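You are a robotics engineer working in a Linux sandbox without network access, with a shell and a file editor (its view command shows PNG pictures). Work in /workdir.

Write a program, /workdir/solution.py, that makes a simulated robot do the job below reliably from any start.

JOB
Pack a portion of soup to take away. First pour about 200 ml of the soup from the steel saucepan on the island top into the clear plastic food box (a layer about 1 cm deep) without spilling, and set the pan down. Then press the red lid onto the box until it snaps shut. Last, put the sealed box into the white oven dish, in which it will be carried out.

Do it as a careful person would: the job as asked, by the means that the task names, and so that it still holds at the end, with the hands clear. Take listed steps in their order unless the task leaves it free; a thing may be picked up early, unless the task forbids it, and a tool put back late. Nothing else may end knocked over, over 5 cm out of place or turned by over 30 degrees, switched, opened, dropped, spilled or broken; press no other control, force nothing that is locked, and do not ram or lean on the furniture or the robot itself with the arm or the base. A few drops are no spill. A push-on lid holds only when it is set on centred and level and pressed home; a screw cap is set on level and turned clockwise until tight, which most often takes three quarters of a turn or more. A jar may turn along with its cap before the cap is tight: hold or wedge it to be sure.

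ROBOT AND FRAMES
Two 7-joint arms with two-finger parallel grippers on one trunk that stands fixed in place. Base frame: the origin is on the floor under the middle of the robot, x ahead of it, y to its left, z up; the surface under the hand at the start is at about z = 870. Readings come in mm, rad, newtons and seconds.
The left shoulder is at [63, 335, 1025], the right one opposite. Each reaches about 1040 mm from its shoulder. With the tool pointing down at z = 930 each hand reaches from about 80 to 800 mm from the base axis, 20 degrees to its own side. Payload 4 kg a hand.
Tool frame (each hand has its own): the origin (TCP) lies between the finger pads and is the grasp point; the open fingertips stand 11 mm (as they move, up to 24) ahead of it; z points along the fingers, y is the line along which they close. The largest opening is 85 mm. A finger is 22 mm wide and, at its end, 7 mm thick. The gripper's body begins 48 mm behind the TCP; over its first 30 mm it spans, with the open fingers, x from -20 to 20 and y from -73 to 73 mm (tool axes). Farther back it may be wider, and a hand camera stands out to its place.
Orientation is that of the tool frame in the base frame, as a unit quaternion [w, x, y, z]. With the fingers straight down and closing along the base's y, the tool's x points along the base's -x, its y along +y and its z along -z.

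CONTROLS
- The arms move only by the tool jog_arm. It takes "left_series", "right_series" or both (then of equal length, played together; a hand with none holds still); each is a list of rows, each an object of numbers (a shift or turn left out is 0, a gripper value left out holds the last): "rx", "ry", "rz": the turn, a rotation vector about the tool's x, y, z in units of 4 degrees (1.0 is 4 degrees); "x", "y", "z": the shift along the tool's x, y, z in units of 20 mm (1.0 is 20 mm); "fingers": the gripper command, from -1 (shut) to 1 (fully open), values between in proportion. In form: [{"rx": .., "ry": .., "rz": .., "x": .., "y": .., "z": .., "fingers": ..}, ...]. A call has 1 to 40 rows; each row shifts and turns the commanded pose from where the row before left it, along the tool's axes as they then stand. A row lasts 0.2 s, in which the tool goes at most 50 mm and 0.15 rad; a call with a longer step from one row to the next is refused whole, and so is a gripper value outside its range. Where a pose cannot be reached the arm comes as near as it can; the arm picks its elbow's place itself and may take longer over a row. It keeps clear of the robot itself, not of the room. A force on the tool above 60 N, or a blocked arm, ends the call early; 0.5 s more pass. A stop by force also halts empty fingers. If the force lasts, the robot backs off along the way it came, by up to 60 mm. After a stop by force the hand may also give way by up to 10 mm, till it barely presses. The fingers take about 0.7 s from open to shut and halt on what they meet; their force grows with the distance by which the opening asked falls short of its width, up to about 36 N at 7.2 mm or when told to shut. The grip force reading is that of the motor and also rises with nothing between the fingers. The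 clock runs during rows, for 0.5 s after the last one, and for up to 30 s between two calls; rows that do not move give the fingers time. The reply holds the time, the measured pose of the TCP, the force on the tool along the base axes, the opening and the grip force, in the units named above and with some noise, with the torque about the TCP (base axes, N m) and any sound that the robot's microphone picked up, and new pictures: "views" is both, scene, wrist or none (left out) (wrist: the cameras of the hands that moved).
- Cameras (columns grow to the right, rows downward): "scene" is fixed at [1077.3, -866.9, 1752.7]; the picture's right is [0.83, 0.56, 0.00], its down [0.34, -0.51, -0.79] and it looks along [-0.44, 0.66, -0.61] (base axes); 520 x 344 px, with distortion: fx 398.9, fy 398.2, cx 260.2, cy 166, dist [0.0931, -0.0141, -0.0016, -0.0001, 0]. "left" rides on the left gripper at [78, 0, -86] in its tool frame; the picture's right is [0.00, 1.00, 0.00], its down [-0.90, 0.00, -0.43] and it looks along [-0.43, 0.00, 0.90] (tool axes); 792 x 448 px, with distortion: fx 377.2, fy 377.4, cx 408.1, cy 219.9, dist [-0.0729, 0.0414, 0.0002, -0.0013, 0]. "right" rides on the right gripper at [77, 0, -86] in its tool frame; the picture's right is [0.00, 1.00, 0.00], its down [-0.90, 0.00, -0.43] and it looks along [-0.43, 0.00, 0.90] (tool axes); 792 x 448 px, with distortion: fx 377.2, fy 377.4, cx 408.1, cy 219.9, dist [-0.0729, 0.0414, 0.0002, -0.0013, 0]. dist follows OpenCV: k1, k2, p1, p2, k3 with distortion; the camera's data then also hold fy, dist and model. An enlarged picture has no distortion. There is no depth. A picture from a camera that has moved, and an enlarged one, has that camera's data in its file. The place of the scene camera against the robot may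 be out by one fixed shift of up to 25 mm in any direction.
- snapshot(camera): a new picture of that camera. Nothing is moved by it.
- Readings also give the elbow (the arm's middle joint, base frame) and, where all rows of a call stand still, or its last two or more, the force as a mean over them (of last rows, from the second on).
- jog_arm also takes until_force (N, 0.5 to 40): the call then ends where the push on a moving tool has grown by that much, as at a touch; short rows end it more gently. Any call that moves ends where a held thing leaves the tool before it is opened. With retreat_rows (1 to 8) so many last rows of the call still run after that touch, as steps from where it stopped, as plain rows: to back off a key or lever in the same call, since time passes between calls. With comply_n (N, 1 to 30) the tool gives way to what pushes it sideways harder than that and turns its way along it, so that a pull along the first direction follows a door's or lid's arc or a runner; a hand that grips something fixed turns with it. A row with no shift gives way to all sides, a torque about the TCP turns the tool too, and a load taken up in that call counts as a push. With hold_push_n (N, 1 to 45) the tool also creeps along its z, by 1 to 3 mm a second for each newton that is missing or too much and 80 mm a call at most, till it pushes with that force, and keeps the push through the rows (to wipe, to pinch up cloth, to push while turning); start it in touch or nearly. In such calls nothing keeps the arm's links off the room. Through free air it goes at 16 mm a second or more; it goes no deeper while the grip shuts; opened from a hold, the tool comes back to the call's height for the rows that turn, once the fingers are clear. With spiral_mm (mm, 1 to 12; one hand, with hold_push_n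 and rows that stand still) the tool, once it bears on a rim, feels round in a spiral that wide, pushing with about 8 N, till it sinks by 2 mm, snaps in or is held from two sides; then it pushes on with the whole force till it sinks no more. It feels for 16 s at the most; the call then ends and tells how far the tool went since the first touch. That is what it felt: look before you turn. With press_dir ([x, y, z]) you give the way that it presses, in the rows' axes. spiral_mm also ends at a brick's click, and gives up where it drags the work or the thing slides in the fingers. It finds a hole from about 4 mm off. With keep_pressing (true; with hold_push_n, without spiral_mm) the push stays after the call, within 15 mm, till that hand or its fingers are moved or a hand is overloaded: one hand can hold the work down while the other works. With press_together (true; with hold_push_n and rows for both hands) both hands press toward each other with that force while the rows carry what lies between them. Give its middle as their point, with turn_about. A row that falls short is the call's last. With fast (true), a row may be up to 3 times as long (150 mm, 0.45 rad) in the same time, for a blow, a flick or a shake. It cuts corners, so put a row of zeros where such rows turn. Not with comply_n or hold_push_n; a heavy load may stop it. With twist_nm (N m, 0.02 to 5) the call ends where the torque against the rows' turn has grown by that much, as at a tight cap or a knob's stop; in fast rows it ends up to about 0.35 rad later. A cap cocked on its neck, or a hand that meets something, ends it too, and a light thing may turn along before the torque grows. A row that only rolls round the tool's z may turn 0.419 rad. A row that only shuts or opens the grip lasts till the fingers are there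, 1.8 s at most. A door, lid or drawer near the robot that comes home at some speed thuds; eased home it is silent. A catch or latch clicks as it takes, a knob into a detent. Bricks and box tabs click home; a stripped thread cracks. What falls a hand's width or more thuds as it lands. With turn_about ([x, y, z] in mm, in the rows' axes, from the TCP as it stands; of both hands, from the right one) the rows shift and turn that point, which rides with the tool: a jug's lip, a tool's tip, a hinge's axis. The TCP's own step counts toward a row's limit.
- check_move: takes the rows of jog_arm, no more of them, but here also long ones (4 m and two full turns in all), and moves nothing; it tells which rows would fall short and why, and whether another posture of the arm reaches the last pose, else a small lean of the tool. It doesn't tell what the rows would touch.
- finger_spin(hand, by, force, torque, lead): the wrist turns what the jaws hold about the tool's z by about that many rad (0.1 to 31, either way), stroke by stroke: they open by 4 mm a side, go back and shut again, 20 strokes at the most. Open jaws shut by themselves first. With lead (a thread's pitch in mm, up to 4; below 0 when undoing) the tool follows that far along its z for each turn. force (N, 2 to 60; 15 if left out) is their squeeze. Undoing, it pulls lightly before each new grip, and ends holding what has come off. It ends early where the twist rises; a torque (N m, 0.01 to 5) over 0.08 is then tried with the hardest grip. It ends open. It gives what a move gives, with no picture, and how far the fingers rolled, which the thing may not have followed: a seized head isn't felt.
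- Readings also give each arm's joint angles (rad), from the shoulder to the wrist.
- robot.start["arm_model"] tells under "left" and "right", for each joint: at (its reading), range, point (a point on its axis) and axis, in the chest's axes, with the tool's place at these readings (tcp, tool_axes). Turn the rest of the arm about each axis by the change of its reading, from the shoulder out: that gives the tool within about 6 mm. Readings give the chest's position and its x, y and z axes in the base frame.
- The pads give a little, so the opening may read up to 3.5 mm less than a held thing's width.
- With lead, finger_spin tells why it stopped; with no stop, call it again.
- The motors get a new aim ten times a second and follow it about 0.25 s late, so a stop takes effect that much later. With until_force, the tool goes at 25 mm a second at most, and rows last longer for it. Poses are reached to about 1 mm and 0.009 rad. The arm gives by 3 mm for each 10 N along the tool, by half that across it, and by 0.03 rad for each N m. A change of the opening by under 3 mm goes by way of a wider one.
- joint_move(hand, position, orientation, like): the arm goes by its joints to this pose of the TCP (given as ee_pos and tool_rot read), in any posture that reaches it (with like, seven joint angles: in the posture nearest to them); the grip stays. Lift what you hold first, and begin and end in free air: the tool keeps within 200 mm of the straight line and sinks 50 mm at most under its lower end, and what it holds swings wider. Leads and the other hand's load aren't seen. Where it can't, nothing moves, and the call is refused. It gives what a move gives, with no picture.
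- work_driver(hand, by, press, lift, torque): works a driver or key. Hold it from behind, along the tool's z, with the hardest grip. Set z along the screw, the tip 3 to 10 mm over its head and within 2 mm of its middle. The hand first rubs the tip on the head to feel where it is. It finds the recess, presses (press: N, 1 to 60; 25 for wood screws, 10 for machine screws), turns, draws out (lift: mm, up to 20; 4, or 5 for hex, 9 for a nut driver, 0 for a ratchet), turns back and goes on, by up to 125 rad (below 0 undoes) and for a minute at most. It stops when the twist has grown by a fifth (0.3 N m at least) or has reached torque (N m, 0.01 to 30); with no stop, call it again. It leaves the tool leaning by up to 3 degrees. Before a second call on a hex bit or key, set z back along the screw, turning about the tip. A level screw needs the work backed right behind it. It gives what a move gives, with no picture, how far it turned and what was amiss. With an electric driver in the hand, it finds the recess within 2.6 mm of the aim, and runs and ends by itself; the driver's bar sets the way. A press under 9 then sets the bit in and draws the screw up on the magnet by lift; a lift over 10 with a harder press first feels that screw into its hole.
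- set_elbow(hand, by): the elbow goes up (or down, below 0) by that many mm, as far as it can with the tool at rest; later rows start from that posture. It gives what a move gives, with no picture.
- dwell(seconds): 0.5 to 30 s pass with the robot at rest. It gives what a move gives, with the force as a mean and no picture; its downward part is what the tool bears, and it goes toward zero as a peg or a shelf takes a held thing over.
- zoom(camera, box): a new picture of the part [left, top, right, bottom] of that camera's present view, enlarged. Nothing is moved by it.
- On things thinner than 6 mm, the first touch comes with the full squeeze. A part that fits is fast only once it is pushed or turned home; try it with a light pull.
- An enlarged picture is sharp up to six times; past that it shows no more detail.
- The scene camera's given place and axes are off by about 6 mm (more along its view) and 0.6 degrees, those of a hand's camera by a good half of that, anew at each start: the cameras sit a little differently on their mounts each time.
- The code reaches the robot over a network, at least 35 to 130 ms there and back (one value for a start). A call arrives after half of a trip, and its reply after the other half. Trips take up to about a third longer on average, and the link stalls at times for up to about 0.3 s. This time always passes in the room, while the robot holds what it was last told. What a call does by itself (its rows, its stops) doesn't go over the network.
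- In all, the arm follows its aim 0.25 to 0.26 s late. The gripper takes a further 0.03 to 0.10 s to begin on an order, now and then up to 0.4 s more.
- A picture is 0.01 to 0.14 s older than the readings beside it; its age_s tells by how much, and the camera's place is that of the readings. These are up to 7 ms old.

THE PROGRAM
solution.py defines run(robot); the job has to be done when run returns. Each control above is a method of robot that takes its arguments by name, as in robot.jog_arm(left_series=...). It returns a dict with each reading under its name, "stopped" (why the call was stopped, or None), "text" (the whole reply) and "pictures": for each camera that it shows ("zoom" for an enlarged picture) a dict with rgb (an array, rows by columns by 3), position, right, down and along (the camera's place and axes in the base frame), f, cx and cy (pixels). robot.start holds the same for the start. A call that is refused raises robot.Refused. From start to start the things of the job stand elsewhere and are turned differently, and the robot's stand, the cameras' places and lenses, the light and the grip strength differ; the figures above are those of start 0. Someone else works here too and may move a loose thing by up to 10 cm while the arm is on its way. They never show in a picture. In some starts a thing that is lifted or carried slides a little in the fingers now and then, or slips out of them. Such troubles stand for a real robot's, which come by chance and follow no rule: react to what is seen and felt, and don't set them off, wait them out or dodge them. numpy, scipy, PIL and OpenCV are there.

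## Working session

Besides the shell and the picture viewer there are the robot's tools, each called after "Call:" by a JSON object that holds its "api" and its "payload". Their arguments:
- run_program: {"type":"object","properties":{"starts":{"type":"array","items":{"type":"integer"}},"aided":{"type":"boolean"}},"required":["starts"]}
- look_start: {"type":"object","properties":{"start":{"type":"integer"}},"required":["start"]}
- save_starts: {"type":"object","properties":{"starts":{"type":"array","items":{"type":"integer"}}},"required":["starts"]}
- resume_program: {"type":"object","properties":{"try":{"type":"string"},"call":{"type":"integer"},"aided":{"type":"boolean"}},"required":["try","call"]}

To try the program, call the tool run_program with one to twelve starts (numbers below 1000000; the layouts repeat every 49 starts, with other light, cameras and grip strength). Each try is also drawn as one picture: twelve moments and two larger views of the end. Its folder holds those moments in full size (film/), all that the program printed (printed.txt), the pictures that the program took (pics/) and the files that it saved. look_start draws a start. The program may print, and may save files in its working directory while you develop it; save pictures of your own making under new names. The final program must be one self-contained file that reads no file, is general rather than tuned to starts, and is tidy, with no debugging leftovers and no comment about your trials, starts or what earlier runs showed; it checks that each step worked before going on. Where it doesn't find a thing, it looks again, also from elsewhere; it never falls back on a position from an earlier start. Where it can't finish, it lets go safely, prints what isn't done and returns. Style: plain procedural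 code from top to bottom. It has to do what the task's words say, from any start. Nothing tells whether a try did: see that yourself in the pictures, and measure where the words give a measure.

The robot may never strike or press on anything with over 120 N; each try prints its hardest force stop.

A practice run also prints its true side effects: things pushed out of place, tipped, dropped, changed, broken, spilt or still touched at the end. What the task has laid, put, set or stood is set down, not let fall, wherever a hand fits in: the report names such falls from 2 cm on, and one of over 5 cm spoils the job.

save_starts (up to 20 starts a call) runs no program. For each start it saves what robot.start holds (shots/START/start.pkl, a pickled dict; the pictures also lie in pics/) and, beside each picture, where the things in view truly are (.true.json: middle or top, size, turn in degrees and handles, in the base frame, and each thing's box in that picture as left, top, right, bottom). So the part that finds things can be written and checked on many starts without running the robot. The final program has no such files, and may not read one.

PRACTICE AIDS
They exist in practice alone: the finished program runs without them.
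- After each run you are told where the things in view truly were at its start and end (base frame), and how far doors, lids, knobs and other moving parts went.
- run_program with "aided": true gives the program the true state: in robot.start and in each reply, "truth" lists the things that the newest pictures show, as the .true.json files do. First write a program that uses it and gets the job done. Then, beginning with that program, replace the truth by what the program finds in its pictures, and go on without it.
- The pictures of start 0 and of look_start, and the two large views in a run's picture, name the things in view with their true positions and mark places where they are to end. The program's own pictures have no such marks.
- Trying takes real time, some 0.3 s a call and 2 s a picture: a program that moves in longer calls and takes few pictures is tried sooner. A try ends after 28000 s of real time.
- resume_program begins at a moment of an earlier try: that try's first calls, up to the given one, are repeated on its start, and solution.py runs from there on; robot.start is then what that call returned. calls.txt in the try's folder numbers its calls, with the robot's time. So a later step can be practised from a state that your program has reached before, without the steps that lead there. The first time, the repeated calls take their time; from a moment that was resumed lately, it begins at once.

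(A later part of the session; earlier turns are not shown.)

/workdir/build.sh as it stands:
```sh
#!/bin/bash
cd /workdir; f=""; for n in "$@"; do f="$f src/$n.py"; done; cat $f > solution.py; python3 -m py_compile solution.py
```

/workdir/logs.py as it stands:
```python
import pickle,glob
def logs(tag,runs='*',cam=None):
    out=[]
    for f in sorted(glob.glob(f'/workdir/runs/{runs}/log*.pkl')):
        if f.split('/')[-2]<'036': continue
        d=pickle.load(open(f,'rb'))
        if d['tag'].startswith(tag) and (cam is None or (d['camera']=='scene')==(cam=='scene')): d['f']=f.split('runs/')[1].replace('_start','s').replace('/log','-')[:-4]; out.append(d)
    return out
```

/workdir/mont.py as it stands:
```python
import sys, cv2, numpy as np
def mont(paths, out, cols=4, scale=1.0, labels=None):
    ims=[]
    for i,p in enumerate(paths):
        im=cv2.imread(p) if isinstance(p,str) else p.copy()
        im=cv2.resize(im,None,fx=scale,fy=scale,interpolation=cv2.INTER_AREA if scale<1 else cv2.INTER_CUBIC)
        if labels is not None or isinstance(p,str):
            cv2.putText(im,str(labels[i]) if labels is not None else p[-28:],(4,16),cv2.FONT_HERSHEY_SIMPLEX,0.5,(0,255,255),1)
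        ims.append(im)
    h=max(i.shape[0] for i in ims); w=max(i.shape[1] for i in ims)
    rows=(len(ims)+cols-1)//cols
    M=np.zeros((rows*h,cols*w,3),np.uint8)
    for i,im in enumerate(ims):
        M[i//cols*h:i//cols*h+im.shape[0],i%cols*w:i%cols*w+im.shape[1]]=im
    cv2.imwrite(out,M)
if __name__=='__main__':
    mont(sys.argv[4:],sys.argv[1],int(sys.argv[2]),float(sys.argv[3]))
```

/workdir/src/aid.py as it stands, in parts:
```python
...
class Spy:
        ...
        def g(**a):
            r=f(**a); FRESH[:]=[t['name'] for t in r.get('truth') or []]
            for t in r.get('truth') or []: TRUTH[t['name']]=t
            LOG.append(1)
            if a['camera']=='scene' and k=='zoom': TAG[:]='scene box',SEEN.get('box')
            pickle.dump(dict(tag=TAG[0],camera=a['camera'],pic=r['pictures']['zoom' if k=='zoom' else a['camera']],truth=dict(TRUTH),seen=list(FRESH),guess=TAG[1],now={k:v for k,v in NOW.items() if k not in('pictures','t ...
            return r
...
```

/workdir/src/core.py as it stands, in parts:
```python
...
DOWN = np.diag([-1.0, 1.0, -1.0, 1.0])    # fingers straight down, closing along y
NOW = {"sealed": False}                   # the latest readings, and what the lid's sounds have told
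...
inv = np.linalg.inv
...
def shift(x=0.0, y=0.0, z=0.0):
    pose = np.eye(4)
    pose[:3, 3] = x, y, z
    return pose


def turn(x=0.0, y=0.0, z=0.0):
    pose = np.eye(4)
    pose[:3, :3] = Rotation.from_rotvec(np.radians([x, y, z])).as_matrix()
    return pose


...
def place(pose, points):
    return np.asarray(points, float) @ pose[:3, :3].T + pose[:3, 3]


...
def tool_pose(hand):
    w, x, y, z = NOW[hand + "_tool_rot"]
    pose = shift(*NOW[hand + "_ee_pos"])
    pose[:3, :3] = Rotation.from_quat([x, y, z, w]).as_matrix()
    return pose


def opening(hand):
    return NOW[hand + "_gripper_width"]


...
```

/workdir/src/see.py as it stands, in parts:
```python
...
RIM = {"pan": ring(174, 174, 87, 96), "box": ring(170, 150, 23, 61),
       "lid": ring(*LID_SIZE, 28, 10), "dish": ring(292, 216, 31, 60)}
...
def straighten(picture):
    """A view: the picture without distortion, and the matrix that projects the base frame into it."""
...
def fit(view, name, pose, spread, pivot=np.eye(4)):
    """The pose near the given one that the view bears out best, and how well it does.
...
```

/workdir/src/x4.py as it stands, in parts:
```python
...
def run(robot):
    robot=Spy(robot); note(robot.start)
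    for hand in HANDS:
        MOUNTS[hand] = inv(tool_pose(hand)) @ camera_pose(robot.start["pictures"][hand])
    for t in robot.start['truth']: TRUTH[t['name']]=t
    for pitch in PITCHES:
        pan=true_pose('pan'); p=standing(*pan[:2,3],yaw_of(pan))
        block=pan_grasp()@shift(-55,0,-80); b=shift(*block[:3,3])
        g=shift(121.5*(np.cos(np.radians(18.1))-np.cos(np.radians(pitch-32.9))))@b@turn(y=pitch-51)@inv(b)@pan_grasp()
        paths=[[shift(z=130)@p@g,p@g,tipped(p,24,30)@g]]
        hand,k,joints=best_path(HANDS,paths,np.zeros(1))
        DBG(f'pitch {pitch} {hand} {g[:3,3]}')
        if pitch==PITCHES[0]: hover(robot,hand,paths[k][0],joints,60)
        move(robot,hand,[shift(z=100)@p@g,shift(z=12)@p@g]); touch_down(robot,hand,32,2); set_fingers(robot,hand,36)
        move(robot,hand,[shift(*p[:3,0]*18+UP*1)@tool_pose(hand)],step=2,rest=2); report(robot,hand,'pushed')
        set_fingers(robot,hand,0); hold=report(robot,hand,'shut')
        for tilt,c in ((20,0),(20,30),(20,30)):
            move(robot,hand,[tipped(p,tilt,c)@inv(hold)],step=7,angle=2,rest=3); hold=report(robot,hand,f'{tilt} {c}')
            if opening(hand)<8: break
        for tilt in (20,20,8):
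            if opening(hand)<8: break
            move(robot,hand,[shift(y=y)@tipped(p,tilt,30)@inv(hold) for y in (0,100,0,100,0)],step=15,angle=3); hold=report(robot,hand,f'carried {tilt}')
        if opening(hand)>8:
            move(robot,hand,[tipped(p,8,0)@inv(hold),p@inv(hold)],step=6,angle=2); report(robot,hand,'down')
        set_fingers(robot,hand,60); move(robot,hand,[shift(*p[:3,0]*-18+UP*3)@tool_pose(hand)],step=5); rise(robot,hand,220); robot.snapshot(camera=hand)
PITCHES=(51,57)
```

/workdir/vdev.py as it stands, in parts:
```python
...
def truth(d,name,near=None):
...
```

Call:
{"api": "run_program", "payload": {"starts": [21,2], "aided": true}}

```text
start 21: the program ran to its end; ended at 64 s after 39 calls; force stops 0; side effects: none; picture: runs/046_start21/film.png
truly, at the start (base frame, mm): saucepan middle [570.0, -653.0, 919.0], turned -154.0 degrees; food box middle [741.0, -214.0, 900.0], turned -180.0 degrees; oven dish middle [726.0, 125.0, 900.0], turned 83.0 degrees; lid middle [440.0, 270.0, 883.0], turned 180.0 degrees
truly, at the end (base frame, mm): saucepan middle [569.0, -642.0, 919.0], turned -158.0 degrees; food box middle [741.0, -214.0, 900.0], turned -180.0 degrees; oven dish middle [726.0, 125.0, 900.0], turned 83.0 degrees
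0s pitch 51 right [-118.     0.    64.4]
19s pushed: w 36.4 g 0.3 F [-2.8, -0.8, 0.6] tcp [-103.1   -0.1   62.6] pitch 51.1 clear 0 tilt 0 None
21s shut: w 20.1 g 22.7 F [-2.0, -1.2, 1.5] tcp [-105.5    0.3   63.2] pitch 50.7 clear 0 tilt 0 None
24s 20 0: w 20.8 g 22.7 F [-0.7, -1.1, -5.7] tcp [-116.2   -0.3   85.2] pitch 58.3 clear -2 tilt 12 None
27s 20 30: w 20.8 g 23.2 F [0.5, 0.5, -5.5] tcp [-118.9    0.4   78.9] pitch 42.6 clear -5 tilt 36 None
30s 20 30: w 20.8 g 22.6 F [-0.7, -0.2, -12.2] tcp [-119.4   -0.    78.8] pitch 40.7 clear 17 tilt 24 None
37s carried 20: w 20.0 g 22.3 F [-0.3, 1.2, -5.2] tcp [-124.4   -2.3   99.8] pitch 33.8 clear -5 tilt 25 None
39s carried 20: w 0.0 g 17.7 F [0.9, -0.4, 0.3] tcp [-64.4 -11.7 198.6] pitch 55.1 clear 0 tilt 0 stopped in row 5 (right hand): the held thing left the tool;
43s pitch 57 right [-116.8    0.    54.8]
52s pushed: w 35.6 g 0.0 F [-1.5, -1.3, 0.9] tcp [-102.4    0.7   55.6] pitch 57.0 clear 0 tilt 0 None
53s shut: w 20.1 g 16.7 F [-1.9, -3.1, 0.7] tcp [-104.6    0.4   56. ] pitch 58.4 clear 0 tilt 0 None
57s 20 0: w 20.1 g 14.5 F [0.2, 1.1, -12.2] tcp [-104.7    0.5   55.6] pitch 57.8 clear 3 tilt 19 None
59s 20 30: w 0.1 g 19.6 F [0.2, 0.1, -0.1] tcp [-88.8  -1.  150. ] pitch 77.8 clear 0 tilt 0 stopped in row 8 (right hand): the held thing left the tool;

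start 2: the program ran to its end; ended at 107 s after 53 calls; force stops 0; side effects: none; picture: runs/046_start2/film.png
truly, at the start (base frame, mm): saucepan middle [397.0, -564.0, 919.0], turned 178.0 degrees; food box middle [353.0, -113.0, 900.0], turned -174.0 degrees; oven dish middle [750.0, 97.0, 900.0], turned -11.0 degrees; lid middle [340.0, 270.0, 883.0], turned 180.0 degrees
truly, at the end (base frame, mm): saucepan middle [398.0, -563.0, 919.0], turned 179.0 degrees; food box middle [353.0, -113.0, 900.0], turned -174.0 degrees; oven dish middle [750.0, 97.0, 900.0], turned -11.0 degrees
0s pitch 51 right [-118.     0.    64.4]
22s pushed: w 36.4 g 1.0 F [-4.2, 0.0, 0.7] tcp [-102.5    0.4   61.5] pitch 51.5 clear 0 tilt 0 None
22s shut: w 19.9 g 19.5 F [-4.7, 0.6, 2.3] tcp [-105.5    0.2   62.3] pitch 51.5 clear 0 tilt 0 None
26s 20 0: w 19.9 g 19.9 F [-1.5, 0.4, -5.8] tcp [-105.4    0.1   63. ] pitch 51.5 clear -4 tilt 20 None
28s 20 30: w 19.9 g 19.8 F [-0.5, -0.8, -12.4] tcp [-106.4    1.    65.6] pitch 47.4 clear 18 tilt 24 None
31s 20 30: w 19.9 g 19.8 F [-0.3, -0.6, -12.9] tcp [-106.3    1.3   65.5] pitch 46.9 clear 29 tilt 20 None
38s carried 20: w 20.3 g 20.3 F [-0.5, -0.1, -11.6] tcp [-106.4    1.7   67.1] pitch 46.2 clear 27 tilt 21 None
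44s carried 20: w 20.3 g 19.3 F [0.6, 0.6, -11.8] tcp [-106.4   -0.5   68.9] pitch 45.2 clear 25 tilt 21 None
52s carried 8: w 20.3 g 19.9 F [0.1, -0.4, -11.7] tcp [-107.4    0.2   69.7] pitch 44.9 clear 27 tilt 8 None
55s down: w 20.3 g 19.2 F [0.8, -0.9, -6.5] tcp [-107.7   -0.    69.2] pitch 44.9 clear 2 tilt 1 None
61s pitch 57 right [-116.8    0.    54.8]
69s pushed: w 36.6 g 0.3 F [-2.8, -0.4, 0.3] tcp [-101.9   -0.2   55.6] pitch 57.1 clear 0 tilt 0 None
70s shut: w 20.4 g 15.8 F [-1.3, -0.6, 5.3] tcp [-104.6   -0.3   56. ] pitch 57.6 clear 0 tilt 0 None
74s 20 0: w 20.7 g 12.2 F [0.5, 0.3, -12.6] tcp [-104.8    0.4   56. ] pitch 57.5 clear -3 tilt 21 None
76s 20 30: w 20.7 g 12.6 F [-0.1, 0.3, -11.7] tcp [-104.5    0.3   55.7] pitch 57.4 clear 33 tilt 19 None
78s 20 30: w 20.7 g 12.5 F [0.1, 0.3, -11.9] tcp [-104.2    0.3   56.5] pitch 57.0 clear 28 tilt 20 None
84s carried 20: w 20.7 g 13.1 F [-0.3, 0.2, -12.1] tcp [-104.4    0.    56.4] pitch 56.3 clear 28 tilt 20 None
92s carried 20: w 21.3 g 13.6 F [-0.2, 0.5, -11.4] tcp [-105.1    0.5   56.3] pitch 56.6 clear 31 tilt 20 None
99s carried 8: w 21.8 g 13.4 F [-0.3, -0.5, -12.1] tcp [-105.    -0.2   56.7] pitch 54.9 clear 23 tilt 9 None
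102s down: w 21.8 g 13.2 F [0.1, -0.6, -8.8] tcp [-104.3    0.1   56.7] pitch 55.1 clear 2 tilt 1 None
```

```bash
cd /workdir
sed -i 's/PITCHES=(51,57)/PITCHES=(63,57,63)/; s/for tilt,c in ((20,0),(20,30),(20,30))/for tilt,c in ((20,0),(20,30))/' src/x4.py; ./build.sh core see job aid x4
```

```text
(no output)
```

Call:
{"api": "run_program", "payload": {"starts": [21,0,8,12,3], "aided": true}}

```text
start 21: the program ran to its end; ended at 153 s after 74 calls; force stops 0; side effects: none; picture: runs/047_start21/film.png
truly, at the start (base frame, mm): saucepan middle [570.0, -653.0, 919.0], turned -154.0 degrees; food box middle [741.0, -214.0, 900.0], turned -180.0 degrees; oven dish middle [726.0, 125.0, 900.0], turned 83.0 degrees; lid middle [440.0, 270.0, 883.0], turned 180.0 degrees
truly, at the end (base frame, mm): saucepan middle [570.0, -649.0, 919.0], turned -154.0 degrees; food box middle [741.0, -214.0, 900.0], turned -180.0 degrees; oven dish middle [726.0, 125.0, 900.0], turned 83.0 degrees
 -2.0, 0.6] tcp [-102.6   -0.3   52.4] pitch 64.2 clear 0 tilt 0 None
24s 20 0: w 19.7 g 14.1 F [0.2, -0.4, -10.4] tcp [-103.    -0.4   52.7] pitch 63.6 clear -3 tilt 20 None
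27s 20 30: w 19.7 g 14.5 F [0.5, 0.1, -11.4] tcp [-103.7   -0.5   55.1] pitch 61.7 clear 27 tilt 21 None
34s carried 20: w 19.7 g 14.5 F [0.4, -0.1, -12.2] tcp [-103.4   -0.8   54.7] pitch 61.1 clear 29 tilt 20 None
40s carried 20: w 19.7 g 14.2 F [0.9, -0.1, -10.9] tcp [-103.    -1.    53.9] pitch 61.1 clear 31 tilt 20 None
48s carried 8: w 20.2 g 14.2 F [0.5, -0.1, -11.2] tcp [-102.8   -0.2   55.8] pitch 60.6 clear 26 tilt 8 None
52s down: w 20.2 g 14.4 F [1.1, 0.3, -8.2] tcp [-103.2   -0.8   55.5] pitch 60.4 clear 1 tilt 1 None
57s pitch 57 right [-116.8    0.    54.8]
66s pushed: w 36.1 g 0.6 F [-3.4, -0.8, -0.1] tcp [-102.3   -0.6   54.7] pitch 57.0 clear 0 tilt 0 None
67s shut: w 20.7 g 17.5 F [-1.4, -1.7, 0.6] tcp [-104.3    0.4   54.9] pitch 57.6 clear 0 tilt 0 None
71s 20 0: w 21.2 g 14.1 F [1.0, -0.2, -10.1] tcp [-104.4    1.1   55.7] pitch 56.7 clear -5 tilt 21 None
74s 20 30: w 21.2 g 14.0 F [0.7, 1.1, -14.0] tcp [-104.2    1.2   55.6] pitch 57.0 clear 33 tilt 19 None
80s carried 20: w 21.2 g 13.9 F [0.8, 0.9, -11.6] tcp [-103.8    0.8   55.3] pitch 56.3 clear 30 tilt 20 None
87s carried 20: w 21.2 g 13.4 F [0.0, 0.7, -12.1] tcp [-104.3    1.3   55.6] pitch 56.4 clear 30 tilt 20 None
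95s carried 8: w 21.2 g 13.7 F [0.4, 0.5, -12.4] tcp [-104.3    1.7   56.5] pitch 56.0 clear 29 tilt 8 None
98s down: w 21.2 g 14.1 F [0.7, -1.1, -7.9] tcp [-104.5    0.8   56.1] pitch 55.6 clear 1 tilt 1 None
105s pitch 63 right [-115.4    0.    45.6]
114s pushed: w 36.1 g 0.1 F [-2.4, -0.8, 0.2] tcp [-100.3    0.2   52. ] pitch 63.0 clear 0 tilt 0 None
116s shut: w 19.9 g 15.2 F [-3.5, -1.7, 1.4] tcp [-103.3   -0.4   52.2] pitch 63.9 clear 0 tilt 0 None
119s 20 0: w 19.9 g 14.2 F [-0.9, -0.1, -8.2] tcp [-102.7   -0.5   52.7] pitch 63.2 clear -4 tilt 20 None
122s 20 30: w 19.4 g 14.6 F [-0.3, 0.6, -12.6] tcp [-104.1   -0.2   53.9] pitch 61.9 clear 26 tilt 21 None
129s carried 20: w 19.4 g 14.2 F [-0.4, -0.5, -12.5] tcp [-103.2   -1.1   54.5] pitch 61.5 clear 32 tilt 20 None
136s carried 20: w 19.4 g 13.9 F [0.1, -0.4, -12.3] tcp [-102.7   -0.7   54.8] pitch 61.5 clear 28 tilt 20 None
144s carried 8: w 19.4 g 14.6 F [0.8, 0.8, -12.5] tcp [-103.6   -0.7   55.5] pitch 61.2 clear 29 tilt 9 None
147s down: w 19.4 g 14.6 F [0.1, 1.2, -11.3] tcp [-104.1   -0.7   54. ] pitch 60.9 clear 3 tilt 2 None

start 0: the program ran to its end; ended at 145 s after 74 calls; force stops 0; side effects: none; picture: runs/047_start0/film.png
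truly, at the start (base frame, mm): saucepan middle [480.0, -446.0, 919.0], turned -134.0 degrees; food box middle [522.0, -12.0, 900.0], turned -88.0 degrees; oven dish middle [909.0, 31.0, 900.0], turned -129.0 degrees; lid middle [390.0, 270.0, 883.0], turned 180.0 degrees
truly, at the end (base frame, mm): saucepan middle [483.0, -443.0, 919.0], turned -135.0 degrees; food box middle [522.0, -12.0, 900.0], turned -88.0 degrees; oven dish middle [909.0, 31.0, 900.0], turned -129.0 degrees
-1.2, 4.3] tcp [-102.7   -0.2   52.7] pitch 63.9 clear 0 tilt 0 None
22s 20 0: w 19.9 g 27.1 F [-0.9, -0.2, -9.3] tcp [-102.5    0.2   53.1] pitch 63.5 clear -4 tilt 20 None
24s 20 30: w 19.9 g 27.2 F [0.6, -0.4, -12.0] tcp [-103.     0.8   53.2] pitch 63.8 clear 35 tilt 19 None
32s carried 20: w 19.9 g 26.9 F [-1.1, 0.4, -11.5] tcp [-103.3    1.2   52.4] pitch 63.8 clear 32 tilt 20 None
39s carried 20: w 19.9 g 27.0 F [-0.5, 0.6, -12.4] tcp [-102.9    0.3   53. ] pitch 63.7 clear 30 tilt 20 None
46s carried 8: w 19.9 g 27.8 F [-0.5, 0.8, -12.1] tcp [-103.2    0.2   53. ] pitch 63.6 clear 28 tilt 8 None
49s down: w 19.9 g 27.4 F [-0.2, 0.3, -10.8] tcp [-103.2    0.4   53.3] pitch 63.6 clear 0 tilt 0 None
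54s pitch 57 right [-116.8    0.    54.8]
62s pushed: w 36.9 g 0.4 F [-2.5, -2.0, 0.1] tcp [-102.    -0.5   56.5] pitch 56.8 clear 0 tilt 0 None
63s shut: w 20.5 g 27.0 F [-0.5, -2.2, -0.9] tcp [-105.1    0.2   55.2] pitch 58.7 clear 0 tilt 0 None
68s 20 0: w 20.8 g 27.1 F [0.3, -0.2, -11.4] tcp [-105.1   -0.3   56. ] pitch 58.3 clear 5 tilt 18 None
70s 20 30: w 20.8 g 27.2 F [0.0, 0.3, -12.9] tcp [-105.     0.    55.3] pitch 58.2 clear 30 tilt 20 None
76s carried 20: w 20.8 g 26.8 F [0.1, -0.1, -12.2] tcp [-105.     0.1   55.8] pitch 57.9 clear 30 tilt 20 None
83s carried 20: w 20.8 g 27.0 F [-0.2, 0.3, -11.8] tcp [-104.5    0.1   55.9] pitch 58.0 clear 31 tilt 19 None
90s carried 8: w 20.8 g 26.9 F [0.4, -0.7, -12.8] tcp [-104.4   -0.1   55.5] pitch 58.3 clear 32 tilt 8 None
94s down: w 20.8 g 27.1 F [0.0, -0.3, -9.5] tcp [-105.1    0.2   55.4] pitch 58.4 clear 0 tilt 0 None
99s pitch 63 right [-115.4    0.    45.6]
109s pushed: w 36.3 g 0.0 F [-2.4, -2.2, 0.9] tcp [-99.7   0.4  52. ] pitch 63.2 clear 0 tilt 0 None
110s shut: w 20.0 g 27.0 F [-0.8, -0.2, 0.1] tcp [-102.7    0.3   52.2] pitch 64.1 clear 0 tilt 0 None
113s 20 0: w 20.0 g 27.4 F [-0.7, -0.8, -8.4] tcp [-103.4   -0.    52.6] pitch 63.7 clear -4 tilt 20 None
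116s 20 30: w 19.5 g 27.5 F [-0.3, 0.1, -12.4] tcp [-103.2   -0.    55.2] pitch 62.0 clear 28 tilt 21 None
123s carried 20: w 19.5 g 27.9 F [-0.3, -0.4, -11.4] tcp [-103.4   -0.5   54.4] pitch 61.9 clear 31 tilt 20 None
130s carried 20: w 19.5 g 27.8 F [0.2, 0.2, -11.9] tcp [-103.5   -0.5   55.1] pitch 61.6 clear 27 tilt 20 None
137s carried 8: w 19.5 g 26.5 F [0.6, 0.3, -12.5] tcp [-103.8   -0.7   55. ] pitch 61.7 clear 30 tilt 7 None
140s down: w 19.5 g 27.4 F [0.0, -0.4, -12.2] tcp [-103.6    0.2   55. ] pitch 61.9 clear 2 tilt 0 None

start 8: the program ran to its end; ended at 125 s after 66 calls; force stops 0; side effects: none; picture: runs/047_start8/film.png
truly, at the start (base frame, mm): saucepan middle [616.0, -355.0, 919.0], turned 162.0 degrees; food box middle [474.0, -48.0, 900.0], turned 141.0 degrees; oven dish middle [977.0, 5.0, 900.0], turned -105.0 degrees; lid middle [390.0, 220.0, 883.0], turned 180.0 degrees
truly, at the end (base frame, mm): saucepan middle [624.0, -367.0, 919.0], turned 165.0 degrees; food box middle [474.0, -48.0, 900.0], turned 141.0 degrees; oven dish middle [977.0, 5.0, 900.0], turned -105.0 degrees; wooden spoon middle [993.0, -320.0, 878.0], turned 180.0 degrees
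0s pitch 63 right [-115.4    0.    45.6]
20s pushed: w 36.5 g 0.5 F [-3.9, 0.2, -0.5] tcp [-100.1    0.5   51.3] pitch 63.1 clear 0 tilt 0 None
21s shut: w 20.3 g 30.8 F [-0.8, -0.4, 1.0] tcp [-103.    -0.4   51.3] pitch 63.5 clear 0 tilt 0 None
25s 20 0: w 20.3 g 30.8 F [-0.8, 0.8, -11.8] tcp [-102.5   -0.1   51.4] pitch 63.4 clear -3 tilt 20 None
28s 20 30: w 20.3 g 30.6 F [0.0, -0.6, -11.9] tcp [-102.5   -0.1   52.1] pitch 63.0 clear 33 tilt 19 None
34s carried 20: w 20.3 g 30.8 F [0.2, -1.2, -12.2] tcp [-103.2   -0.4   52.2] pitch 63.3 clear 29 tilt 20 None
41s carried 20: w 20.3 g 31.2 F [0.8, 0.5, -12.4] tcp [-102.5   -0.2   51.8] pitch 63.3 clear 33 tilt 20 None
48s carried 8: w 20.3 g 30.8 F [0.6, -0.1, -12.2] tcp [-103.3   -0.2   52.2] pitch 63.1 clear 28 tilt 8 None
52s down: w 20.3 g 30.7 F [0.0, -0.1, -11.3] tcp [-102.4   -0.    52.1] pitch 63.2 clear 2 tilt 0 None
57s pitch 57 right [-116.8    0.    54.8]
66s pushed: w 36.4 g 0.1 F [-3.1, 0.3, -0.2] tcp [-101.5   -0.2   54.8] pitch 57.1 clear 0 tilt 0 None
67s shut: w 20.5 g 30.8 F [-1.9, -1.0, 1.3] tcp [-104.3   -0.1   55.2] pitch 58.6 clear 0 tilt 0 None
70s 20 0: w 20.5 g 31.3 F [0.1, 1.1, -10.6] tcp [-104.2    0.3   55.6] pitch 58.1 clear -5 tilt 20 None
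73s 20 30: w 20.8 g 30.6 F [-0.8, -0.9, -12.7] tcp [-105.1   -0.1   55.7] pitch 58.3 clear 39 tilt 18 None
81s carried 20: w 20.8 g 31.1 F [0.1, -0.3, -11.9] tcp [-104.    -0.3   55.3] pitch 58.2 clear 29 tilt 20 None
88s carried 20: w 20.8 g 30.7 F [0.1, 0.2, -11.6] tcp [-104.4    0.2   56.2] pitch 58.2 clear 29 tilt 20 None
96s carried 8: w 20.8 g 31.3 F [0.9, 0.4, -12.0] tcp [-104.2    0.4   55.3] pitch 58.0 clear 30 tilt 8 None
99s down: w 20.8 g 31.1 F [-0.1, -0.2, -12.4] tcp [-104.6   -0.8   55.5] pitch 58.1 clear 2 tilt 0 None
104s pitch 63 right [-115.4    0.    45.6]
114s pushed: w 36.2 g 0.5 F [-3.9, 1.8, 2.3] tcp [-100.4    0.5   52.7] pitch 63.3 clear 0 tilt 0 None
115s shut: w 19.9 g 31.3 F [-0.5, -1.1, 0.7] tcp [-103.2   -0.3   52.6] pitch 64.0 clear 0 tilt 0 None
118s 20 0: w 19.7 g 31.3 F [0.4, 0.4, -11.3] tcp [-102.2   -0.3   52.7] pitch 63.9 clear -3 tilt 20 None
121s 20 30: w 0.0 g 32.4 F [0.5, -0.2, -0.3] tcp [-72.1   6.2 149. ] pitch 82.8 clear 0 tilt 0 stopped in row 8 (right hand): the held thing left the tool;

start 12: the program ran to its end; ended at 144 s after 74 calls; force stops 0; side effects: none; picture: runs/047_start12/film.png
truly, at the start (base frame, mm): saucepan middle [493.0, -374.0, 919.0], turned -109.0 degrees; food box middle [498.0, 86.0, 900.0], turned 102.0 degrees; oven dish middle [866.0, -76.0, 900.0], turned -154.0 degrees; lid middle [390.0, 320.0, 883.0], turned 180.0 degrees
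truly, at the end (base frame, mm): saucepan middle [493.0, -372.0, 919.0], turned -110.0 degrees; food box middle [498.0, 86.0, 900.0], turned 102.0 degrees; oven dish middle [866.0, -76.0, 900.0], turned -154.0 degrees; lid middle [390.0, 320.0, 883.0], turned 180.0 degrees
3.2, 1.5] tcp [-102.6   -0.3   52.8] pitch 63.9 clear 0 tilt 0 None
23s 20 0: w 19.5 g 11.9 F [-0.9, 0.7, -8.7] tcp [-103.    -0.3   52.9] pitch 64.2 clear -3 tilt 20 None
25s 20 30: w 19.5 g 12.6 F [-0.8, -0.9, -11.9] tcp [-103.7   -0.1   55. ] pitch 62.0 clear 27 tilt 21 None
32s carried 20: w 19.5 g 12.3 F [-0.3, -0.2, -11.8] tcp [-103.1   -0.3   54.8] pitch 62.2 clear 31 tilt 20 None
38s carried 20: w 19.5 g 12.9 F [0.2, 0.2, -12.6] tcp [-103.1   -0.2   54.7] pitch 62.3 clear 31 tilt 20 None
46s carried 8: w 19.5 g 12.5 F [-0.5, 0.7, -12.9] tcp [-103.5    0.1   55.1] pitch 61.5 clear 25 tilt 8 None
49s down: w 19.5 g 12.7 F [0.1, 0.5, -11.4] tcp [-102.9    1.    56. ] pitch 61.6 clear 1 tilt 1 None
53s pitch 57 right [-116.8    0.    54.8]
61s pushed: w 36.2 g 0.1 F [-1.5, -2.6, -0.6] tcp [-102.     0.2   55.2] pitch 57.2 clear 0 tilt 0 None
62s shut: w 20.5 g 16.9 F [-1.1, -2.9, 0.5] tcp [-104.3    0.    55.9] pitch 57.4 clear 0 tilt 0 None
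67s 20 0: w 20.5 g 12.8 F [-0.4, 0.3, -12.6] tcp [-104.9   -0.    56.2] pitch 57.5 clear 2 tilt 19 None
69s 20 30: w 20.5 g 12.7 F [0.0, 0.5, -12.4] tcp [-104.4    0.2   55.3] pitch 57.6 clear 30 tilt 20 None
76s carried 20: w 20.5 g 13.1 F [0.2, 0.5, -12.1] tcp [-104.1    0.    55.8] pitch 56.9 clear 27 tilt 20 None
82s carried 20: w 20.5 g 12.9 F [0.3, -0.9, -11.6] tcp [-104.6    0.2   56.5] pitch 56.9 clear 30 tilt 20 None
89s carried 8: w 20.5 g 13.0 F [0.0, 0.7, -11.6] tcp [-104.8   -0.2   56.2] pitch 56.7 clear 30 tilt 8 None
92s down: w 21.2 g 13.0 F [-0.1, 0.0, -12.1] tcp [-104.1   -0.3   56.7] pitch 57.1 clear 0 tilt 0 None
98s pitch 63 right [-115.4    0.    45.6]
107s pushed: w 36.2 g 0.3 F [-0.8, -2.4, -1.1] tcp [-100.5   -0.2   51. ] pitch 63.0 clear 0 tilt 0 None
108s shut: w 20.4 g 17.2 F [0.6, -2.4, -0.1] tcp [-103.1    0.    51.5] pitch 63.6 clear 0 tilt 0 None
112s 20 0: w 20.1 g 12.3 F [-0.5, 0.6, -6.5] tcp [-103.4   -0.9   54.3] pitch 61.9 clear -5 tilt 21 None
114s 20 30: w 20.1 g 12.7 F [0.2, 0.2, -12.3] tcp [-103.2   -0.5   54. ] pitch 62.0 clear 27 tilt 21 None
121s carried 20: w 20.1 g 12.8 F [0.5, 0.0, -12.3] tcp [-104.    -1.3   54.5] pitch 60.4 clear 25 tilt 21 None
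128s carried 20: w 20.1 g 13.0 F [-0.3, 0.0, -11.5] tcp [-103.7   -1.3   55.1] pitch 59.8 clear 28 tilt 20 None
135s carried 8: w 20.1 g 12.6 F [1.3, 0.3, -12.0] tcp [-104.2   -1.1   55.3] pitch 59.7 clear 30 tilt 8 None
139s down: w 20.1 g 12.4 F [-0.5, -0.1, -10.0] tcp [-103.5   -0.6   55.5] pitch 59.2 clear -0 tilt 1 None

start 3: the program ran to its end; ended at 152 s after 74 calls; force stops 0; side effects: none; picture: runs/047_start3/film.png
truly, at the start (base frame, mm): saucepan middle [490.0, -285.0, 919.0], turned 90.0 degrees; food box middle [520.0, 41.0, 900.0], turned -71.0 degrees; oven dish middle [984.0, 112.0, 900.0], turned 162.0 degrees; lid middle [440.0, 270.0, 883.0], turned 180.0 degrees
truly, at the end (base frame, mm): saucepan middle [487.0, -286.0, 919.0], turned 90.0 degrees; food box middle [520.0, 41.0, 900.0], turned -71.0 degrees; oven dish middle [984.0, 112.0, 900.0], turned 162.0 degrees
[0.3, 2.2, 0.6] tcp [-102.8   -0.2   52.1] pitch 63.9 clear 0 tilt 0 None
33s 20 0: w 20.2 g 20.6 F [0.2, -0.1, -10.8] tcp [-103.3    0.4   52.3] pitch 63.6 clear -4 tilt 21 None
35s 20 30: w 20.2 g 21.8 F [0.8, 0.8, -11.9] tcp [-103.1    0.9   52.5] pitch 63.5 clear 34 tilt 19 None
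42s carried 20: w 20.2 g 21.2 F [1.1, 0.0, -13.1] tcp [-102.9    1.1   52.8] pitch 62.8 clear 29 tilt 20 None
49s carried 20: w 20.2 g 21.2 F [1.4, -0.1, -11.2] tcp [-103.5    0.4   53.5] pitch 62.8 clear 27 tilt 20 None
56s carried 8: w 20.2 g 21.2 F [-0.6, 0.0, -11.7] tcp [-102.4    0.3   53.6] pitch 62.0 clear 28 tilt 8 None
59s down: w 20.2 g 21.2 F [0.5, 0.4, -12.1] tcp [-103.1    0.7   53.4] pitch 62.1 clear 0 tilt 0 None
64s pitch 57 right [-116.8    0.    54.8]
72s pushed: w 35.9 g 0.4 F [-0.4, 3.0, 0.2] tcp [-101.7   -2.1   55.4] pitch 57.2 clear 0 tilt 0 None
73s shut: w 20.2 g 22.3 F [0.8, 2.1, 0.2] tcp [-104.5    0.4   55.8] pitch 58.2 clear 0 tilt 0 None
76s 20 0: w 20.2 g 21.0 F [-0.1, -0.2, -11.4] tcp [-104.6    0.2   55.8] pitch 58.3 clear 4 tilt 19 None
79s 20 30: w 20.2 g 20.8 F [0.5, 0.3, -11.8] tcp [-104.7   -0.1   55.4] pitch 57.8 clear 29 tilt 20 None
85s carried 20: w 20.2 g 20.9 F [0.0, 0.6, -12.9] tcp [-104.1   -0.3   55.7] pitch 57.8 clear 28 tilt 20 None
92s carried 20: w 20.2 g 21.3 F [0.1, -0.1, -12.2] tcp [-104.4   -0.5   56. ] pitch 58.1 clear 32 tilt 20 None
99s carried 8: w 20.2 g 20.9 F [-0.4, 0.8, -11.6] tcp [-104.7   -0.2   55.8] pitch 57.9 clear 30 tilt 8 None
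102s down: w 20.8 g 20.9 F [-0.5, 0.3, -8.6] tcp [-104.1   -0.3   55.3] pitch 58.1 clear 0 tilt 0 None
107s pitch 63 right [-115.4    0.    45.6]
116s pushed: w 36.8 g 0.3 F [-1.3, 2.4, -0.1] tcp [-100.5   -0.1   50.6] pitch 62.9 clear 0 tilt 0 None
117s shut: w 20.6 g 21.7 F [-1.0, 1.0, 0.8] tcp [-103.3   -0.2   51.1] pitch 64.0 clear 0 tilt 0 None
121s 20 0: w 20.6 g 21.0 F [0.2, -0.3, -11.6] tcp [-103.3   -0.4   51.6] pitch 63.7 clear -3 tilt 21 None
123s 20 30: w 20.6 g 21.1 F [0.8, -0.1, -12.1] tcp [-102.6   -0.6   51.3] pitch 63.7 clear 35 tilt 19 None
130s carried 20: w 20.6 g 20.9 F [0.8, -0.7, -11.2] tcp [-102.8   -0.9   51.6] pitch 63.2 clear 29 tilt 20 None
136s carried 20: w 20.6 g 21.1 F [-0.5, 1.4, -12.4] tcp [-103.3   -0.7   52. ] pitch 63.3 clear 30 tilt 20 None
144s carried 8: w 20.6 g 21.1 F [0.3, 0.6, -11.6] tcp [-103.    -0.9   52.2] pitch 63.1 clear 29 tilt 8 None
146s down: w 20.6 g 21.1 F [0.9, 0.6, -8.4] tcp [-103.2   -0.6   52.3] pitch 63.0 clear 0 tilt 0 None
```

```bash
cd /workdir
cat > v11.py <<'EOF'
exec(open('vdev.py').read())
def pitch(h): g=inv(h); return np.degrees(np.arctan2(-g[2,2],g[0,2]))
G=shift(-104, 0, 54) @ turn(y=-31) @ turn(z=180) @ DOWN
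R=[]; ims=[]
for d in logs('','04[67]*','hand'):
    NOW.update(d['now']); h=d['camera']
    if not 15<opening(h)<25: continue
    T=tool_pose(h); v=straighten(d['pic']); t=truth(d,'pan'); r=[pitch(inv(T)@t),d['truth']['saucepan']['tilt'],NOW[h+'_finger_force']]
    for piv,sp in ((shift(-190,0,88),[3,2,0,0,6,.5]),(shift(-190,0,88),[1,2,0,0,6,.5])):
        p,q=fit(v,'pan',T@inv(G),sp,piv); r+=[q*100,pitch(inv(T)@p)-r[0],(place(p,[89,0,0])-place(t,[89,0,0]))[2]]
    R.append(r+[int(d['f'].split('s')[1].split('-')[0])])
    if len(R)%18==1:
        im=v['image'].astype(np.uint8).copy()
        for q_ in (v['projection']@t@np.c_[RIM['pan'][:,0],np.ones(len(RIM['pan']))].T).T: cv2.circle(im,tuple(np.int32(q_[:2]/q_[2])),2,(0,255,0))
        ims.append(cv2.resize(im,(528,299)))
np.set_printoptions(threshold=100000)
print(np.array(sorted(R)))
cv2.imwrite('view/m.png',np.vstack([np.hstack(ims[:3]),np.hstack(ims[3:6])])[...,::-1])
EOF
export MALLOC_TRIM_THRESHOLD_=1000000000 MALLOC_MMAP_THRESHOLD_=1000000000 OMP_NUM_THREADS=1 OPENBLAS_NUM_THREADS=1; python3 v11.py | sed 's/  */ /g' | awk 'NR<14 || NR%3==0'
```

```text
[[ 33.8 25. 22.3 21.9 16.7 87.7 15.8 3.9 32.5 21. ]
 [ 40.7 24. 22.6 16.8 -0.7 1.5 9.7 0.4 6.8 21. ]
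 [ 42.6 36. 23.2 13.3 -1.4 6.2 10.2 -0.3 10.3 21. ]
 [ 44.9 1. 19.2 58.4 0.5 -1.9 23.3 0.7 -2.7 2. ]
 [ 44.9 8. 19.9 57.5 0.8 -0.1 29.1 0.8 -1. 2. ]
 [ 45.2 21. 19.3 55.6 1. -0.2 30.8 0.9 0.2 2. ]
 [ 46.2 21. 20.3 48.1 1.6 2. 29.8 0. -3.8 2. ]
 [ 46.9 20. 19.8 50.3 1.6 1.3 32.7 0.9 -1. 2. ]
 [ 47.4 24. 19.8 49.5 1.2 0.3 31.9 0.6 -1.1 2. ]
 [ 50.7 0. 22.7 54.8 -1. -7.1 22. -1.7 -11.6 21. ]
 [ 51.5 0. 19.5 55.1 -0.4 -4.7 29.3 -0.6 -6.1 2. ]
 [ 51.5 20. 19.9 50.4 -0.2 -2.8 41.6 -0.3 -2.8 2. ]
 [ 54.9 9. 13.4 46. -0.3 -4.7 46.7 -0.4 -4.8 2. ]
 [ 55.6 1. 14.1 51.4 -1.2 -8.5 31.9 0.4 -0.8 21. ]
 [ 56.3 20. 13.1 40.7 -0.3 -2.5 40.6 -0.3 -2.5 2. ]
 [ 56.7 8. 13. 51.1 -1.1 -5.9 50.9 -1.2 -6.5 12. ]
 [ 56.9 20. 13.1 42. -1.4 -5.7 42. -1.1 -4.9 12. ]
 [ 57.1 0. 13. 56.8 -1.8 -8.9 57. -1.8 -8.9 12. ]
 [ 57.5 21. 12.2 38.2 -6.3 -24. 38.2 -6.3 -24.1 2. ]
 [ 57.6 0. 15.8 50.1 -1.8 -8.8 50.1 -1.8 -8.8 2. ]
 [ 57.8 19. 14.5 39.2 -1.8 -7.9 37. -2.3 -9.6 21. ]
 [ 57.9 8. 20.9 46.8 -1.7 -7.6 46.8 -1.7 -7.7 3. ]
 [ 58.1 0. 31.1 42.5 0.1 0.7 42.4 0.1 0.7 8. ]
 [ 58.1 20. 31.3 37.7 -0.2 1.1 34.9 0.4 3. 8. ]
 [ 58.2 20. 27.2 40.2 0.1 1.1 40.2 0.1 1.2 0. ]
 [ 58.3 18. 30.6 38.5 0.3 3. 38.4 0.3 2.9 8. ]
 [ 58.3 18. 27.1 44.1 0. 1.6 44. -0. 1.5 0. ]
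 [ 58.6 0. 30.8 42.2 -0.3 -1.1 41.8 -0.2 -0.3 8. ]
 [ 59.7 8. 12.6 51.8 -2.9 -10.4 51.7 -2.8 -10.2 12. ]
 [ 60.4 1. 14.4 48.3 -3.9 -15.3 48.3 -3.9 -15.3 21. ]
 [ 61.1 20. 14.5 36.7 -3.4 -10.2 36.7 -3.4 -10.2 21. ]
 [ 61.5 20. 14.2 37.9 -3.7 -11.2 37.9 -3.7 -11. 21. ]
 [ 61.6 1. 12.7 56. -3.8 -12. 55.4 -3.6 -11.3 12. ]
 [ 61.7 7. 26.5 49.5 -2.6 -6.5 48.8 -2.1 -4.3 0. ]
 [ 61.9 0. 27.4 51.9 -3. -8.9 51.2 -2.6 -7.2 0. ]
 [ 62. 21. 12.6 46. -3.6 -7.8 43.8 -3.4 -7.3 12. ]
 [ 62.1 0. 21.2 49.2 -3.8 -14.3 48.7 -3.3 -11.6 3. ]
 [ 62.8 20. 21.2 39.2 -3.8 -9.8 36.4 -8.1 -26.9 3. ]
 [ 63. 0. 21.1 48.3 -3.8 -13.9 48.2 -3.7 -13.5 3. ]
 [ 63.2 0. 30.7 43.2 -2.2 -5.8 35.2 1. 9.4 8. ]
 [ 63.3 20. 30.8 38.9 -1.2 0.5 34.1 1.2 9.6 8. ]
 [ 63.4 20. 30.8 38. -1.4 -0.9 29.3 1.4 9.6 8. ]
 [ 63.5 19. 21.8 40.1 -4. -11. 39.9 -3.7 -10.2 3. ]
 [ 63.6 20. 14.1 37.8 -4.2 -12.2 37.8 -4.2 -12.2 21. ]
 [ 63.7 21. 21. 37.9 -3.9 -10.3 36.6 -3. -7.5 3. ]
 [ 63.7 20. 27.4 42.7 -2.1 -2.7 41.9 -1.6 -0.6 0. ]
 [ 63.9 20. 31.3 35.2 -5.5 -14.6 30. 0.4 7.2 8. ]
 [ 63.9 0. 17.6 52.3 -4.3 -14. 39. -3. -8. 12. ]
 [ 64. 0. 21.7 46.9 -4. -14.6 46.8 -3.8 -13.7 3. ]
 [ 64.2 0. 16.7 51. -5.6 -20.4 51. -5.5 -20.2 21. ]]
```

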